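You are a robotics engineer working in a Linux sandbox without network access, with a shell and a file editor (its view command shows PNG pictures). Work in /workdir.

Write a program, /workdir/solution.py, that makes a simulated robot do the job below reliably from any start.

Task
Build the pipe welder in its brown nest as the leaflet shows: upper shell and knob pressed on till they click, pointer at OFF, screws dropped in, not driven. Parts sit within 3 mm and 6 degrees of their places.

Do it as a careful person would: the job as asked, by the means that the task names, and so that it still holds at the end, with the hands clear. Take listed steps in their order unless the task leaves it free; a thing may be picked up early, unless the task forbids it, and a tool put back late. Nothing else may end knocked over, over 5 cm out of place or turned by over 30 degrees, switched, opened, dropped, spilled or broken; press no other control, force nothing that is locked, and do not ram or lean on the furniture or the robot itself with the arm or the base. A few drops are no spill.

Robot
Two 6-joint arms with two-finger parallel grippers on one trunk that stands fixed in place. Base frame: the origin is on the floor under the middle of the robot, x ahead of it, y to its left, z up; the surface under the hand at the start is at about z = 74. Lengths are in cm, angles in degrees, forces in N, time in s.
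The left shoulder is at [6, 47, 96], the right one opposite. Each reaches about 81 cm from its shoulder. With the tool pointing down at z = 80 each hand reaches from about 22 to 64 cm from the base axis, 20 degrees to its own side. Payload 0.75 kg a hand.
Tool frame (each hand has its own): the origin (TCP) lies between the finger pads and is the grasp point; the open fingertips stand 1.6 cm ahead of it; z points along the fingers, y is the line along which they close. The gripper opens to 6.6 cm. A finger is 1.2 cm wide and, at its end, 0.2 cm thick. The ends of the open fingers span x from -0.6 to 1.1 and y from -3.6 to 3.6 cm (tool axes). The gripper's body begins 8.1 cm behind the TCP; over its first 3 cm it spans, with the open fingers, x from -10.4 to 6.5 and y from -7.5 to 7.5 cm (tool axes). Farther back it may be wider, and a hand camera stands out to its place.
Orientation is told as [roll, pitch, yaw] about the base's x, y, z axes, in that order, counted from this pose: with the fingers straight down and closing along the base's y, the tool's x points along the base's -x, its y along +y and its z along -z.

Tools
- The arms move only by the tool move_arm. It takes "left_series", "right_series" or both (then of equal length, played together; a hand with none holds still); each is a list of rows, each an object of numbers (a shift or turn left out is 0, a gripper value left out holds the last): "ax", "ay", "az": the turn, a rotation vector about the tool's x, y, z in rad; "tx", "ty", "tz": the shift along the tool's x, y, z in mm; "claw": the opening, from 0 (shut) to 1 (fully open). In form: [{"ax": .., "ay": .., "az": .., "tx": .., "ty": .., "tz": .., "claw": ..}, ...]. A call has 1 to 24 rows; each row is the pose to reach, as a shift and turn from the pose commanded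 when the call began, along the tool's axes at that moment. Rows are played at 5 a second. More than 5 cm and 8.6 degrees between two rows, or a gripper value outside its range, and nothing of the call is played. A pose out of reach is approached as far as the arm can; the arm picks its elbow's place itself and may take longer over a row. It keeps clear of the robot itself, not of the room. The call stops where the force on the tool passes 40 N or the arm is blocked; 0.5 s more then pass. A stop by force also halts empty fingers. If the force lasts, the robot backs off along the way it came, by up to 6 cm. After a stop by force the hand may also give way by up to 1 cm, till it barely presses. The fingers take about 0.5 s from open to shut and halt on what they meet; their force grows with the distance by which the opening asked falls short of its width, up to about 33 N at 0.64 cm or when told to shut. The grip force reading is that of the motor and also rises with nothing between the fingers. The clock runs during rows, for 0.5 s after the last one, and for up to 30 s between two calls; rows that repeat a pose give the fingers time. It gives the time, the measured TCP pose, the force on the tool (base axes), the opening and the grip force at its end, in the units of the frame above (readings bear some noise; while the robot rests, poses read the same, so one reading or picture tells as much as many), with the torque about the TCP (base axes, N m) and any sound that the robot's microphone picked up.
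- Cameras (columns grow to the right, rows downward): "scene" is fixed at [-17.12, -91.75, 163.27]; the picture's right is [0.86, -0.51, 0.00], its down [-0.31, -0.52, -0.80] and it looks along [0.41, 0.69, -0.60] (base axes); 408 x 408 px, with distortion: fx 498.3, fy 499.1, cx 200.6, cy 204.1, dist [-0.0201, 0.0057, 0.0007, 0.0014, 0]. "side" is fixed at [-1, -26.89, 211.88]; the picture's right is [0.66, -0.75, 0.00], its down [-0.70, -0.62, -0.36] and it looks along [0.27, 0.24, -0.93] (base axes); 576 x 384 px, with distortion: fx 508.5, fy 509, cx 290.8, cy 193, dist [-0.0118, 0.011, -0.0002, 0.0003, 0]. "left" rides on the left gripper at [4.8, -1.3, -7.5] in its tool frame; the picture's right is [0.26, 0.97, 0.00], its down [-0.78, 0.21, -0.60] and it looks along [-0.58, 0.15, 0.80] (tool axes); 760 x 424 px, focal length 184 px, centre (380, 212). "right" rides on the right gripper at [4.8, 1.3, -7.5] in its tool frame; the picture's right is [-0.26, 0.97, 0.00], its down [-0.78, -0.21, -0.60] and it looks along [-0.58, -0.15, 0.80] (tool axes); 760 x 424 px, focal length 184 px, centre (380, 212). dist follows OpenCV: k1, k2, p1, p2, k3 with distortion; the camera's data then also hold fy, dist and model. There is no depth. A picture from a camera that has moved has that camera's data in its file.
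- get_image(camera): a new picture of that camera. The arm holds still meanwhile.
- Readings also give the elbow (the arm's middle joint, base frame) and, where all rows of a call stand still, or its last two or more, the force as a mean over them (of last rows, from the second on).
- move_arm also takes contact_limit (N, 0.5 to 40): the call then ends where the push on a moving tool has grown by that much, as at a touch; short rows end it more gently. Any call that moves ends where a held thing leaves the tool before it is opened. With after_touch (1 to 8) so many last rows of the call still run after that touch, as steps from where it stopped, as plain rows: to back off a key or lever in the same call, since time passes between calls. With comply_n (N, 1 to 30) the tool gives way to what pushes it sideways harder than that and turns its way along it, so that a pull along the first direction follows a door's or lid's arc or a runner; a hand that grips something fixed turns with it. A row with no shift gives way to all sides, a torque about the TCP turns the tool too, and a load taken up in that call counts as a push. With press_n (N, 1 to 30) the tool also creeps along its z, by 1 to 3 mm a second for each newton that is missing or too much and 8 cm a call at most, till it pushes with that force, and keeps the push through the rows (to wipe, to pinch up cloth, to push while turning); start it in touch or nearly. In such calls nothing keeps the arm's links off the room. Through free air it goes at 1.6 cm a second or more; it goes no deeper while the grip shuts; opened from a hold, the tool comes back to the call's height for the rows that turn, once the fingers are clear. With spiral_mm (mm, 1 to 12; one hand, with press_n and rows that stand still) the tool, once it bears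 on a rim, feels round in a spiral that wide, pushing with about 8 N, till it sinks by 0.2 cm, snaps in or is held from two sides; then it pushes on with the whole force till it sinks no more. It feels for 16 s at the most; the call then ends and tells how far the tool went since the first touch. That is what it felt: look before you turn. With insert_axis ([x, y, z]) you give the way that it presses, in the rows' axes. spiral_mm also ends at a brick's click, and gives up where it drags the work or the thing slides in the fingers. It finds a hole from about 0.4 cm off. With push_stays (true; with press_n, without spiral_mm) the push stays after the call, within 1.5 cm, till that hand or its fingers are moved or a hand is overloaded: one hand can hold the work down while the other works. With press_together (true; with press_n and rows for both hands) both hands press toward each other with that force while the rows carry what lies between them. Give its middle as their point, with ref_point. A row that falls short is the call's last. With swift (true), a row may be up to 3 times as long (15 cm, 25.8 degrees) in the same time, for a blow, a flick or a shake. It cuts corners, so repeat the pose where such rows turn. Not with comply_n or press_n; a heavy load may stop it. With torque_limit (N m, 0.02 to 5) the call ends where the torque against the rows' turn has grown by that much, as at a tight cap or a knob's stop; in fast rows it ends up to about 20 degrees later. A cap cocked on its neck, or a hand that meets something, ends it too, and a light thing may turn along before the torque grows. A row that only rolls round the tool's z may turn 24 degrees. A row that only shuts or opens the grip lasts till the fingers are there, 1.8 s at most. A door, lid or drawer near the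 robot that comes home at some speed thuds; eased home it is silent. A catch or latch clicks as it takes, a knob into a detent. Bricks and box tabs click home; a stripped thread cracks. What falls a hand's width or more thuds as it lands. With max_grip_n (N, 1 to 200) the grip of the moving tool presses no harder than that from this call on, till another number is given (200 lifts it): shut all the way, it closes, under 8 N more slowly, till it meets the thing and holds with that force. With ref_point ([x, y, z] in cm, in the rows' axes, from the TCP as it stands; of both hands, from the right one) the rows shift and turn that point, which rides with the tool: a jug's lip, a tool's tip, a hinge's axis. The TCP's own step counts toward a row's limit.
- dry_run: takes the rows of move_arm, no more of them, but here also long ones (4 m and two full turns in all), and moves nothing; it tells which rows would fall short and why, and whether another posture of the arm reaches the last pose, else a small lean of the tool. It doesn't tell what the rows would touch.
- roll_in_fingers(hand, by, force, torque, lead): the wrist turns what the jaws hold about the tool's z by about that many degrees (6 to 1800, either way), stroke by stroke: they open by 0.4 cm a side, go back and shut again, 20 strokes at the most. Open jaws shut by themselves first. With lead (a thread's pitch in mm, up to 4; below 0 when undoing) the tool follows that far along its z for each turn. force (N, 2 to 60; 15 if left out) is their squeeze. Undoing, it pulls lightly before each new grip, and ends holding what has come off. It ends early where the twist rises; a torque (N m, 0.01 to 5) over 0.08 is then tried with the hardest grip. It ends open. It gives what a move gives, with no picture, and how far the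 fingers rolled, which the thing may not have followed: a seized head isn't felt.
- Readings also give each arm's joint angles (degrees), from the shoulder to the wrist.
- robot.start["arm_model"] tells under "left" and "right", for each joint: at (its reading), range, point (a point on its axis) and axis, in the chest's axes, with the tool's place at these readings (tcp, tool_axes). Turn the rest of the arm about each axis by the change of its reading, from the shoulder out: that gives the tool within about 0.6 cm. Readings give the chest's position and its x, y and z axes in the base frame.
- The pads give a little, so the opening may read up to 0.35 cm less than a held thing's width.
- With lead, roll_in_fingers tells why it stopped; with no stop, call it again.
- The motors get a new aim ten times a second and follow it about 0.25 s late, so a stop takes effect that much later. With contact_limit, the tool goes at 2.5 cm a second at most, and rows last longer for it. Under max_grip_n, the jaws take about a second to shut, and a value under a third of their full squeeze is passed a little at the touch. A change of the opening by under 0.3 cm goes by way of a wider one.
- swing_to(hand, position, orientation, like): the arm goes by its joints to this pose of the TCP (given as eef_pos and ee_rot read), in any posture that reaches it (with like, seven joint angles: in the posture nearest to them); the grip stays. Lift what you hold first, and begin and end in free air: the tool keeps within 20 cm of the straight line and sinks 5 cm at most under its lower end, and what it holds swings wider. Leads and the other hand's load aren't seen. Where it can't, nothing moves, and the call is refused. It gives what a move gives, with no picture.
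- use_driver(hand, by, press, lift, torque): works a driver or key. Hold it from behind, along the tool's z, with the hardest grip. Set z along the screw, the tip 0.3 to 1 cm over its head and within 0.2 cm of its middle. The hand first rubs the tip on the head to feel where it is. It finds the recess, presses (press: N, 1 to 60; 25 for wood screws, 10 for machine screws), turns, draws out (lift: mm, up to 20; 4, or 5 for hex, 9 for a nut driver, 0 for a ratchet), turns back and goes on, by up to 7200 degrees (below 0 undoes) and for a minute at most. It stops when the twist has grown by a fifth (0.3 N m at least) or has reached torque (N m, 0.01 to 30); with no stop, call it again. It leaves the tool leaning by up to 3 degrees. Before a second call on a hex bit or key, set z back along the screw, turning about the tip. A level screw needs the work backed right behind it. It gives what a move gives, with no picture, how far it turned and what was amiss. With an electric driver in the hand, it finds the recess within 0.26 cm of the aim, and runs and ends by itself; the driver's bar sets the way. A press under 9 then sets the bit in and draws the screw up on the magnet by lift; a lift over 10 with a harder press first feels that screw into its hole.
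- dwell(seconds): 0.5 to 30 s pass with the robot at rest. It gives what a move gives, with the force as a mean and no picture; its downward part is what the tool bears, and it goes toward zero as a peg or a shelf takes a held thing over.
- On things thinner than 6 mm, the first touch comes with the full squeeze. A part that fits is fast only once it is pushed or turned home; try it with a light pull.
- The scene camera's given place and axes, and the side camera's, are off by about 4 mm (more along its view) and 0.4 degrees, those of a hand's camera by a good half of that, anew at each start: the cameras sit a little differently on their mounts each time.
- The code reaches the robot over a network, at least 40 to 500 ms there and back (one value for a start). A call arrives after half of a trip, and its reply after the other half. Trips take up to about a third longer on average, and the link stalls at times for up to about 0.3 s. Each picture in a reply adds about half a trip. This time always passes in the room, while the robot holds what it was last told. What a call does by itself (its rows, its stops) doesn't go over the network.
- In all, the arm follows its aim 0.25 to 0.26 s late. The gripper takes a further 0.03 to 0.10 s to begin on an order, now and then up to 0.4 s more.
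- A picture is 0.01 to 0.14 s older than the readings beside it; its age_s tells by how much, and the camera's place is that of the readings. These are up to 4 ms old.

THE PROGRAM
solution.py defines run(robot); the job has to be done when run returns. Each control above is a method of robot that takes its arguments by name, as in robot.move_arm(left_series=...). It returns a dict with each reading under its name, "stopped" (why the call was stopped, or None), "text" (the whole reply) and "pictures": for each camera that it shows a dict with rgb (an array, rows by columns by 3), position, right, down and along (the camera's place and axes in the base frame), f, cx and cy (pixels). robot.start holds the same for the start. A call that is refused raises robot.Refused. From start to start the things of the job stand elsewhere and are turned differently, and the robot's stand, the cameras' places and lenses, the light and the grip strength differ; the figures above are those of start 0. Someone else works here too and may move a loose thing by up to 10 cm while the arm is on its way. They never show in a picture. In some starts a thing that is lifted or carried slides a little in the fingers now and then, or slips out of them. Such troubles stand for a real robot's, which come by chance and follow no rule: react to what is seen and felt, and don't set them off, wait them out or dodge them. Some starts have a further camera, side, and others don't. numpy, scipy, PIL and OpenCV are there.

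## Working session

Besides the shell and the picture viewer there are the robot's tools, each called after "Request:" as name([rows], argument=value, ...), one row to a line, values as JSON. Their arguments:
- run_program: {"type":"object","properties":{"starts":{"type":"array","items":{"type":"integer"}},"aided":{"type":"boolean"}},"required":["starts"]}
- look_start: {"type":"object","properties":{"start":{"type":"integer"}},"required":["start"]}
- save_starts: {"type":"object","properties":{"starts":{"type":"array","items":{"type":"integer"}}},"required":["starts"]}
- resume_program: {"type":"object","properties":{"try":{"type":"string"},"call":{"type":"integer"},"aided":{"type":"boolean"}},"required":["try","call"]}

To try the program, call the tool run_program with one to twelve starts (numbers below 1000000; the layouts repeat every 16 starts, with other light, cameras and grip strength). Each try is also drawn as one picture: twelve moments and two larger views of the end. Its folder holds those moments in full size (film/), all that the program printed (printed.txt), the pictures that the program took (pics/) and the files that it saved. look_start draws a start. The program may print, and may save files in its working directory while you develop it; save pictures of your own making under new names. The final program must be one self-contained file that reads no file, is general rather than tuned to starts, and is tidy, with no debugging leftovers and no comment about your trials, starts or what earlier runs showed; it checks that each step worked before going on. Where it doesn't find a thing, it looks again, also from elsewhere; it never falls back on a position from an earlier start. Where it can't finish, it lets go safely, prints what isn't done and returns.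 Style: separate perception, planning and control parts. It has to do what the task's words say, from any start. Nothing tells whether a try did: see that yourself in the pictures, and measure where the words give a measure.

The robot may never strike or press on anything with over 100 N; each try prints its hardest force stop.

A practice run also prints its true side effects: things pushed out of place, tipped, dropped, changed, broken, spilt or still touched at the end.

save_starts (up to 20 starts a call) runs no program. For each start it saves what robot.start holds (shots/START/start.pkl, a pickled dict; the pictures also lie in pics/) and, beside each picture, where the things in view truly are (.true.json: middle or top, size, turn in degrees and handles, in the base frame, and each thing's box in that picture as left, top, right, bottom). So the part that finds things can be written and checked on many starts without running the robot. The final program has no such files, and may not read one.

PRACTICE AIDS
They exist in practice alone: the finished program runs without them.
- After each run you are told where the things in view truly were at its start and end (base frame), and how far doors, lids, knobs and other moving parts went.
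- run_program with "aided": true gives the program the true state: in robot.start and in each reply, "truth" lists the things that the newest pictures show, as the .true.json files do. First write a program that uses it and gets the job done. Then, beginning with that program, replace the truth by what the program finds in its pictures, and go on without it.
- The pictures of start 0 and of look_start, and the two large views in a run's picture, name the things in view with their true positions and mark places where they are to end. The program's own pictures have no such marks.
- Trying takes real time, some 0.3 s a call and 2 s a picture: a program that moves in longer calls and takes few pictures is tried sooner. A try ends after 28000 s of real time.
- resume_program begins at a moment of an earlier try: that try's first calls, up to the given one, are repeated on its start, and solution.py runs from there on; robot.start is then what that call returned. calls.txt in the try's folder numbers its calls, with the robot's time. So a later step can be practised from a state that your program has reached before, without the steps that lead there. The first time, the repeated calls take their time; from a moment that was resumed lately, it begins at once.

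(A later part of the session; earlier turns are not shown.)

View /workdir/v/a.png

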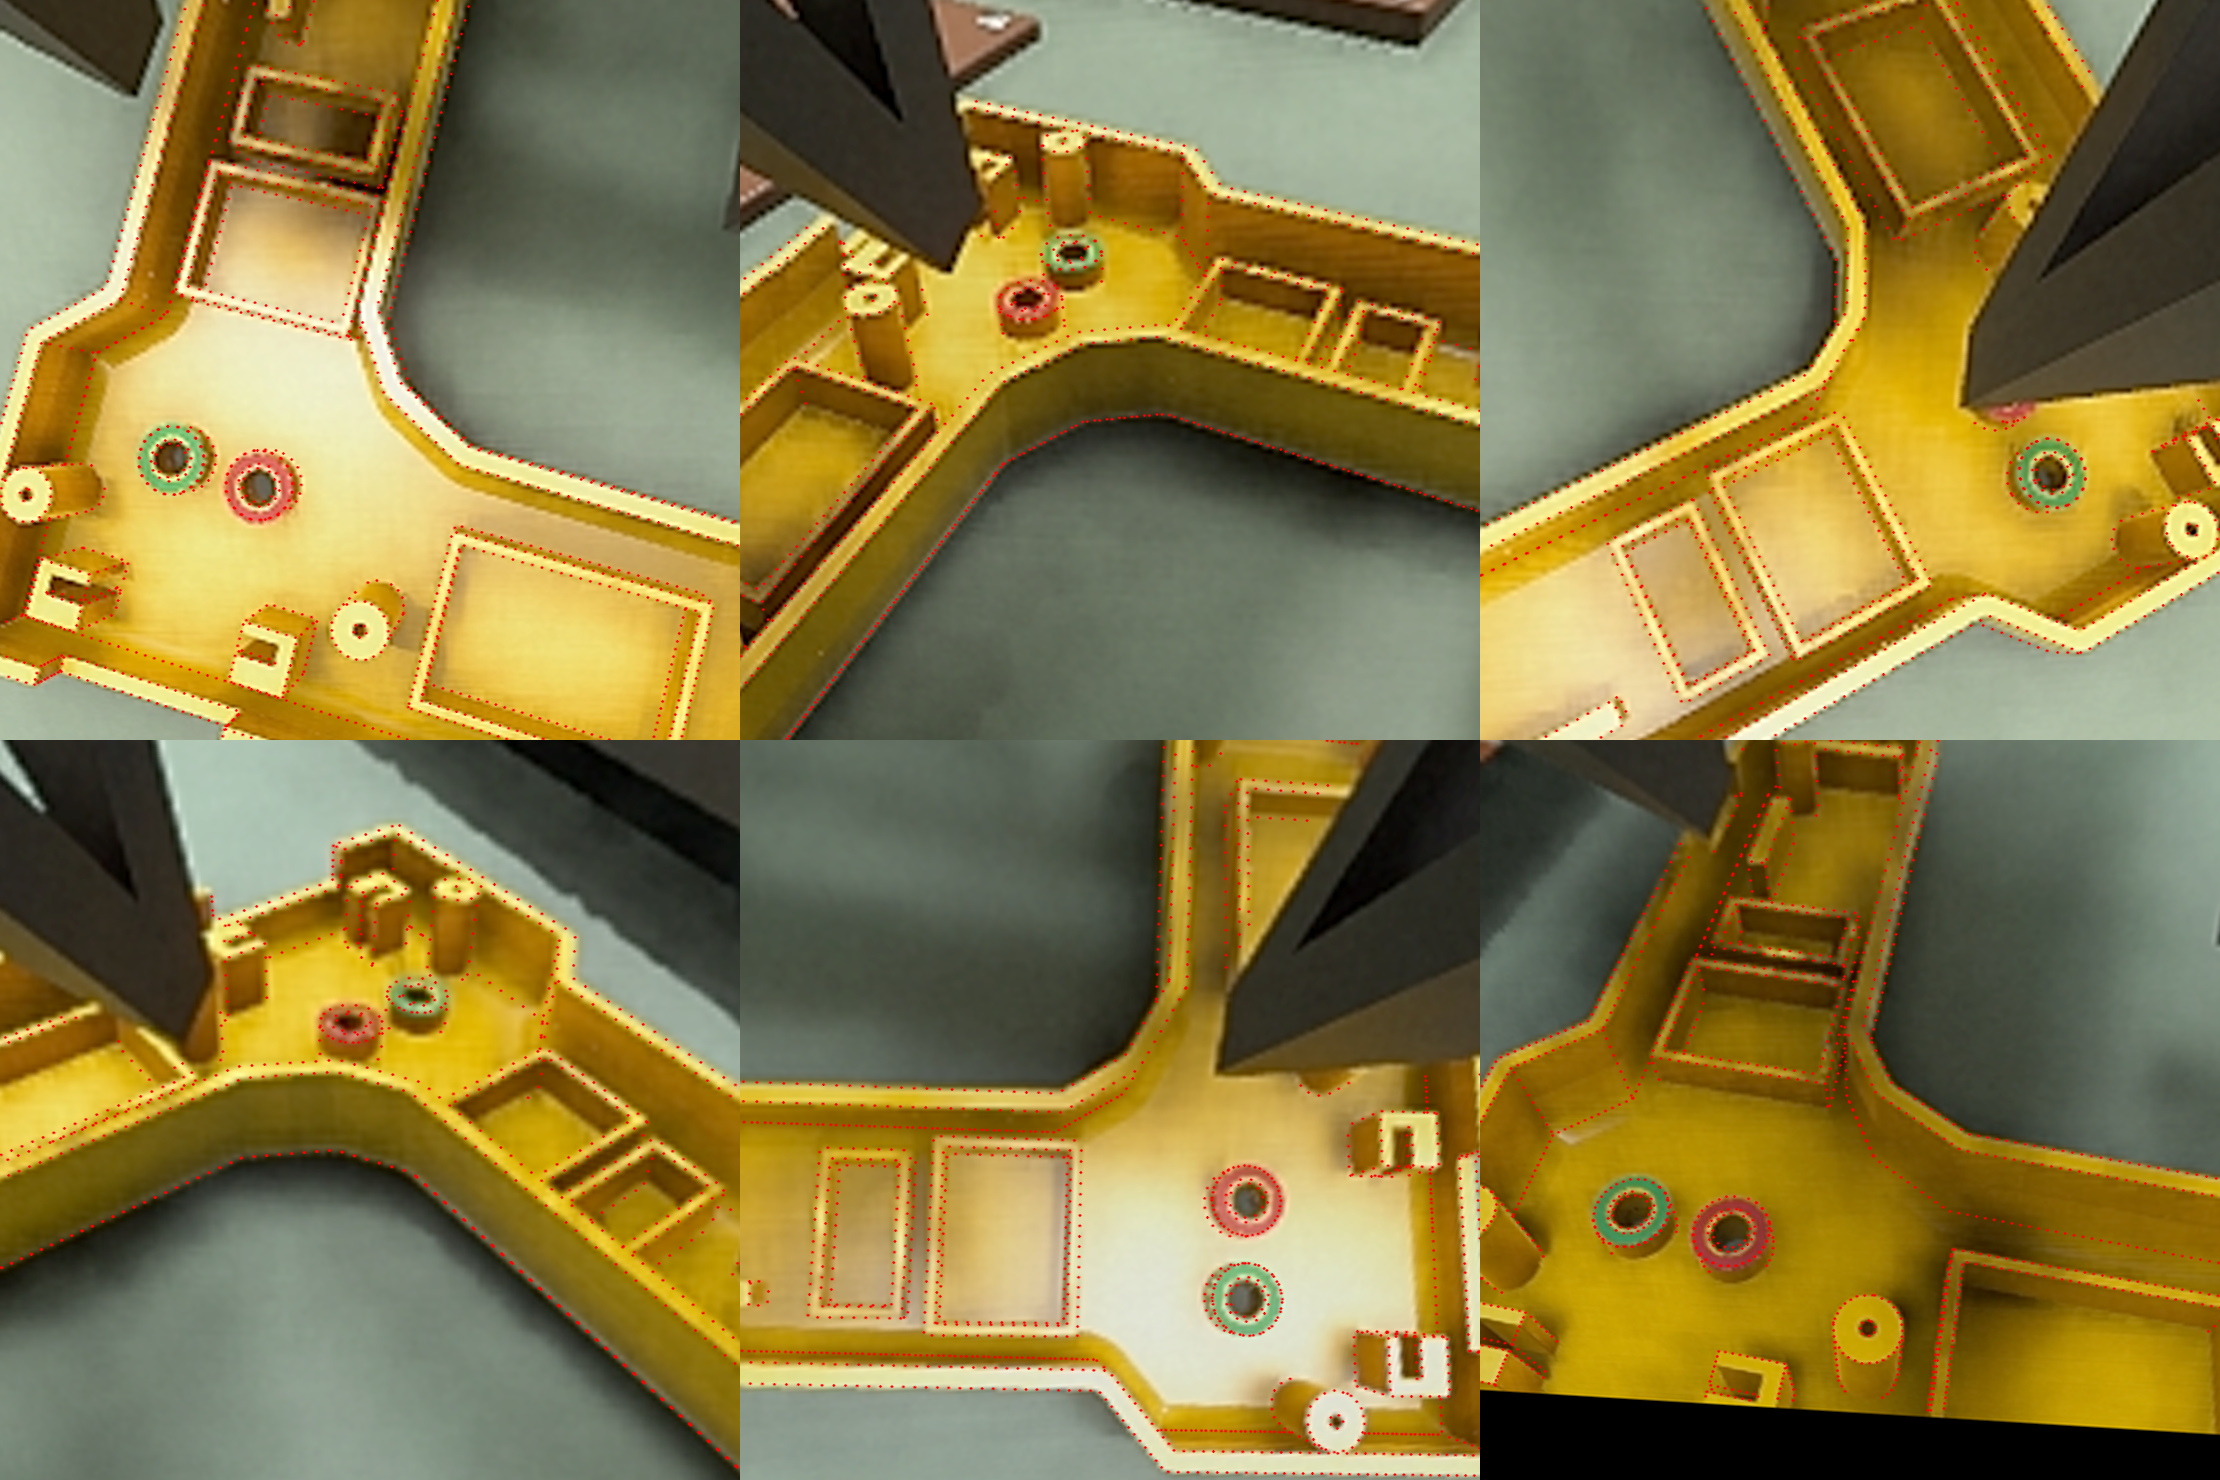

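```bash
cd /workdir; ls src dev; wc -l src/* dev/*.py
```

```text
dev:
__pycache__
an1.py
an2.py
an3.py
an4.py
base.py
f_finger.py
f_joint.py
f_kin.py
f_kin2.py
f_kin3.py
f_lower.py
f_station.py
f_station2.py
f_station3.py
finger.pkl
fitter.py
joint.pkl
lib.py
lower.pkl
mosaic.py
o1.py
o2.py
s2.py
scanposes.py
sheet.py
station.pkl
t1.py
truepose.pkl

src:
a_geometry.py
b_shapes.py
c_vision.py
e_kinematics.py
f_eye.py
  209 src/a_geometry.py
   54 src/b_shapes.py
  255 src/c_vision.py
  127 src/e_kinematics.py
   57 src/f_eye.py
    9 dev/an1.py
   19 dev/an2.py
   26 dev/an3.py
    8 dev/an4.py
   84 dev/base.py
   33 dev/f_finger.py
   34 dev/f_joint.py
   33 dev/f_kin.py
   32 dev/f_kin2.py
   28 dev/f_kin3.py
   34 dev/f_lower.py
   30 dev/f_station.py
   17 dev/f_station2.py
   27 dev/f_station3.py
   56 dev/fitter.py
  104 dev/lib.py
   49 dev/mosaic.py
    5 dev/o1.py
   21 dev/o2.py
   13 dev/s2.py
   16 dev/scanposes.py
   21 dev/sheet.py
    4 dev/t1.py
 1405 total
```

```bash
cd /workdir; cat src/a_geometry.py src/b_shapes.py
```

```text
"""Assembles the pipe welder in its nest, following the leaflet's thirteen steps.

Lengths are in cm and angles in degrees. Poses are 4 x 4 matrices. The file has five parts:
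geometry, the shapes of the things, perception, arm control, and planning with the job itself.
"""
import itertools

import cv2
import numpy as np
from scipy.spatial.transform import Rotation

cv2.setNumThreads(1)

# ======================================================================================
# Geometry
# ======================================================================================

UP = np.array([0.0, 0.0, 1.0])


def pose(position=(0, 0, 0), rotation=None):
    matrix = np.eye(4)
    matrix[:3, 3] = position
    if rotation is not None:
        matrix[:3, :3] = rotation
    return matrix


def spin(vector):
    """The rotation matrix of a rotation vector in radians."""
    return cv2.Rodrigues(np.asarray(vector, float))[0]


def spin_vector(rotation):
    """The rotation vector, in radians, of a rotation matrix."""
    return Rotation.from_matrix(rotation[:3, :3]).as_rotvec()


def turn(axis, degrees):
    """The pose that turns about the axis 'x', 'y' or 'z', or about a given direction."""
    direction = np.eye(3)["xyz".index(axis)] if isinstance(axis, str) else unit(axis)
    return pose(rotation=spin(direction * np.radians(degrees)))


def flat_pose(x, y, z, yaw=0.0):
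    return pose((x, y, z)) @ turn("z", yaw)


def inverse(matrix):
    rotation = matrix[:3, :3].T
    return pose(-rotation @ matrix[:3, 3], rotation)


def apply(matrix, points):
    return np.asarray(points, float) @ matrix[:3, :3].T + matrix[:3, 3]


def unit(vectors):
    vectors = np.asarray(vectors, float)
    return vectors / np.maximum(np.linalg.norm(vectors, axis=-1, keepdims=True), 1e-12)


def length(vector):
    return float(np.linalg.norm(vector))


def nearest_rotation(matrix):
    left, _, right = np.linalg.svd(matrix)
    return left @ right


def angle_between(first, second):
    """The angle of the turn from one pose to another."""
    cosine = (np.trace(first[:3, :3].T @ second[:3, :3]) - 1) / 2
    return float(np.degrees(np.arccos(np.clip(cosine, -1, 1))))


def yaw_of(matrix):
    return float(np.degrees(np.arctan2(matrix[1, 0] - matrix[0, 1], matrix[0, 0] + matrix[1, 1])))


def lean_of(matrix):
    """The angle between a pose's z axis and the vertical."""
    return float(np.degrees(np.arccos(np.clip(matrix[2, 2], -1, 1))))


def wrap(degrees, period=360.0):
    return (degrees + period / 2) % period - period / 2


def nudged(matrix, step):
    """A pose shifted by step[:3] and turned about its own origin by step[3:] (outer axes)."""
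    return pose(matrix[:3, 3] + step[:3], spin(step[3:]) @ matrix[:3, :3])


def difference(first, second):
    """The step that nudges the first pose into the second."""
    return np.r_[second[:3, 3] - first[:3, 3], spin_vector(second[:3, :3] @ first[:3, :3].T)]


def shifted(matrix, shift):
    return pose(matrix[:3, 3] + shift, matrix[:3, :3])


def blend(first, second, share):
    return nudged(first, difference(first, second) * share)


def circle(x, y, radius, count=16):
    angles = np.arange(count) * 2 * np.pi / count
    return np.c_[x + radius * np.cos(angles), y + radius * np.sin(angles)]


def rectangle(x0, x1, y0, y1, corner=0.0):
    if not corner:
        return np.array([[x0, y0], [x1, y0], [x1, y1], [x0, y1]], float)
    centres = rectangle(x0 + corner, x1 - corner, y0 + corner, y1 - corner)
    angles = np.radians(180 + 90 * np.arange(4)[:, None] + np.linspace(0, 90, 4))
    return (centres[:, None] + corner * np.stack([np.cos(angles), np.sin(angles)], -1)).reshape(-1, 2)


def cross2(a, b):
    return a[..., 0] * b[..., 1] - a[..., 1] * b[..., 0]


def inset(outline, distance):
    """A counter-clockwise outline moved inward by a distance."""
    ahead = unit(np.roll(outline, -1, 0) - outline)[:, ::-1] * [-1, 1]
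    behind = np.roll(ahead, 1, 0)
    return outline + distance * (ahead + behind) / (1 + np.sum(ahead * behind, 1))[:, None]


def convex_pieces(outline):
    """Splits a counter-clockwise outline into triangles and convex quadrilaterals (as indices)."""
    left = list(range(len(outline)))
    pieces = []
    while len(left) > 2:
        for size, first in itertools.product((4, 3), range(len(left))):
            ear = [left[(first + k) % len(left)] for k in range(min(size, len(left)))]
            corners = outline[ear]
            sides = np.roll(corners, -1, 0) - corners
            others = outline[[k for k in left if k not in ear]]
            if (cross2(sides, np.roll(sides, -1, 0)) > -1e-9).all() and \
                    not (cross2(sides, others[:, None] - corners) > -1e-9).all(1).any():
                break
        pieces.append(ear + ear[-1:] * (4 - len(ear)))
        left = [k for k in left if k not in ear[1:-1]]
    return pieces


class Solid:
    """Coloured flat faces, and the lines on them that may show as edges in a picture."""

    def __init__(self, faces, colours, lines):
        self.faces = np.asarray(faces, float).reshape(-1, 4, 3)
        self.colours = np.broadcast_to(np.asarray(colours, float), (len(self.faces), 3))
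        self.lines = np.asarray(lines, float).reshape(-1, 2, 3)
        self.normals = unit(np.cross(self.faces[:, 2] - self.faces[:, 0], self.faces[:, 3] - self.faces[:, 1]))

    def __add__(self, other):
        return join([self, other])

    def moved(self, matrix):
        return Solid(apply(matrix, self.faces), self.colours, apply(matrix, self.lines))

    def at(self, x=0.0, y=0.0, z=0.0):
        return self.moved(pose((x, y, z)))

    def corners(self):
        return self.faces.reshape(-1, 3)


def join(solids):
    return Solid(np.concatenate([s.faces for s in solids]), np.concatenate([s.colours for s in solids]),
                 np.concatenate([s.lines for s in solids]))


def loft(layers, colour, caps=True):
    """The solid through a stack of (outline, height) layers, listed from its foot up its outside."""
    rings = np.array([np.c_[outline, np.broadcast_to(z, len(outline))] for outline, z in layers])
    ahead = np.roll(rings, -1, 1)
    faces = [np.stack([rings[:-1], ahead[:-1], ahead[1:], rings[1:]], 2).reshape(-1, 4, 3)]
    lines = [np.stack([rings, ahead], 2).reshape(-1, 2, 3), np.stack([rings[:-1], rings[1:]], 2).reshape(-1, 2, 3)]
    if caps:
        pieces = np.array(convex_pieces(rings[-1, :, :2]))
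        faces += [rings[-1][pieces], rings[0][pieces[:, ::-1]]]
    return Solid(np.concatenate(faces), colour, np.concatenate(lines))


def prism(outline, z0, z1, colour):
    return loft([(outline, z0), (outline, z1)], colour)


def block(x0, x1, y0, y1, z0, z1, colour, corner=0.0):
    return prism(rectangle(x0, x1, y0, y1, corner), z0, z1, colour)


def lathe(profile, colour, count=16):
    """The round solid with a profile of (radius, height) points."""
    return loft([(circle(0, 0, radius, count), z) for radius, z in profile], colour)


def fence(outer, inner, z0, z1, colour):
    return loft([(outer, z0), (outer, z1), (inner, z1), (inner, z0)], colour, caps=False)


def decal(outline, z, colour):
    ring = np.c_[outline, np.full(len(outline), z + 0.004)]
    return Solid(ring[np.array(convex_pieces(outline))], colour, np.stack([ring, np.roll(ring, -1, 0)], 1))
# ======================================================================================
# Shapes: the fingers, the work station and the parts
# ======================================================================================

BLACK, WHITE, GREY = (35, 35, 37), (235, 235, 232), (185, 186, 184)
BROWN, BENCH, STEEL = (165, 102, 72), (135, 168, 142), (200, 200, 200)
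YELLOW, RED, GREEN = (235, 195, 35), (195, 35, 45), (35, 150, 70)
ORANGE, BLUE, BRASS = (220, 110, 30), (45, 90, 170), (190, 155, 65)

TIP_Z = 1.6
TIP_X = 0.35
FINGER_SIDE = np.array([
    (-0.13, 1.585, 0.2), (-2.66, -5.35, 2.3), (-2.6, -7.05, 2.73), (1.87, -7.05, 2.73), (1.92, -5.92, 2.69),
    (2.384, -5.675, 2.69), (2.663, -5.291, 2.69), (2.73, -4.82, 2.69), (2.567, -4.374, 2.69), (2.15, -3.93, 2.6),
    (1.86, -3.53, 2.48), (0.84, 1.605, 0.2)])


def fingers(gap):
    """Both fingers in the tool's frame. They taper, so that their tips stand closest together."""
    side, outer = FINGER_SIDE[:, :2], gap / 2 + FINGER_SIDE[:, 2]
    inner = gap / 2 + 0.102 * (TIP_Z - side[:, 1])
    pair = loft([(side, -outer), (side, -inner)], BLACK) + loft([(side, inner), (side, outer)], BLACK)
    return pair.moved(turn("x", 90))


BENCH_Z = 74.0
NEST = (-17.5, 17.5, -7.5, 7.5, 1.0)
RACK = (-10.5, 10.5, 11.7, 15.32, 0.4)
TRAY = (21.0, 40.0, 0.5, 17.52, 0.6)
REST = (-40.0, -21.0, 0.5, 7.52, 0.6)
PINS = [(3.41, 5.97), (9.81, 4.95), (11.01, 0.51), (5.98, -3.2), (0.76, -3.2), (3.5, -5.92)]


def plate(bounds, colour, screw_colour):
    x0, x1, y0, y1, top = bounds
    edge = rectangle(x0, x1, y0, y1)
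    layers = [(0.14, 0), (0.042, 0.042), (0, 0.14), (0, top - 0.14), (0.042, top - 0.042), (0.14, top)]
    heads = [decal(circle(x, y, 0.4, 10), top + 0.05, screw_colour)
             for x in (x0 + 0.8, x1 - 0.8) for y in (y0 + 0.8, y1 - 0.8)]
    return join([loft([(inset(edge, depth), z) for depth, z in layers], colour)] + heads)


def station_shape():
    """The fixed plates. Their frame lies on the bench under the nest: x along it, y toward the rack."""
    pin = lathe([(0.4, 1.0), (0.4, 1.78), (0.23, 2.11)], GREY, 10)
    return join([plate(NEST, BROWN, STEEL), plate(RACK, BROWN, STEEL), plate(REST, BROWN, STEEL),
                 plate(TRAY, (215, 215, 212), (130, 130, 130)),
                 decal(rectangle(-4.52, -0.98, 0.79, 4.83), 1.07, WHITE),
                 block(-12.5, -10.5, 1.61, 4.0, 1.0, 2.05, WHITE),
                 block(-8.25, 8.25, 12.82, 14.23, 0.4, 1.68, BROWN)] + [pin.at(x, y) for x, y in PINS])


STATION = station_shape()
BENCH_TOP = decal(rectangle(-70, 43, -30, 50), -0.01, BENCH)
```

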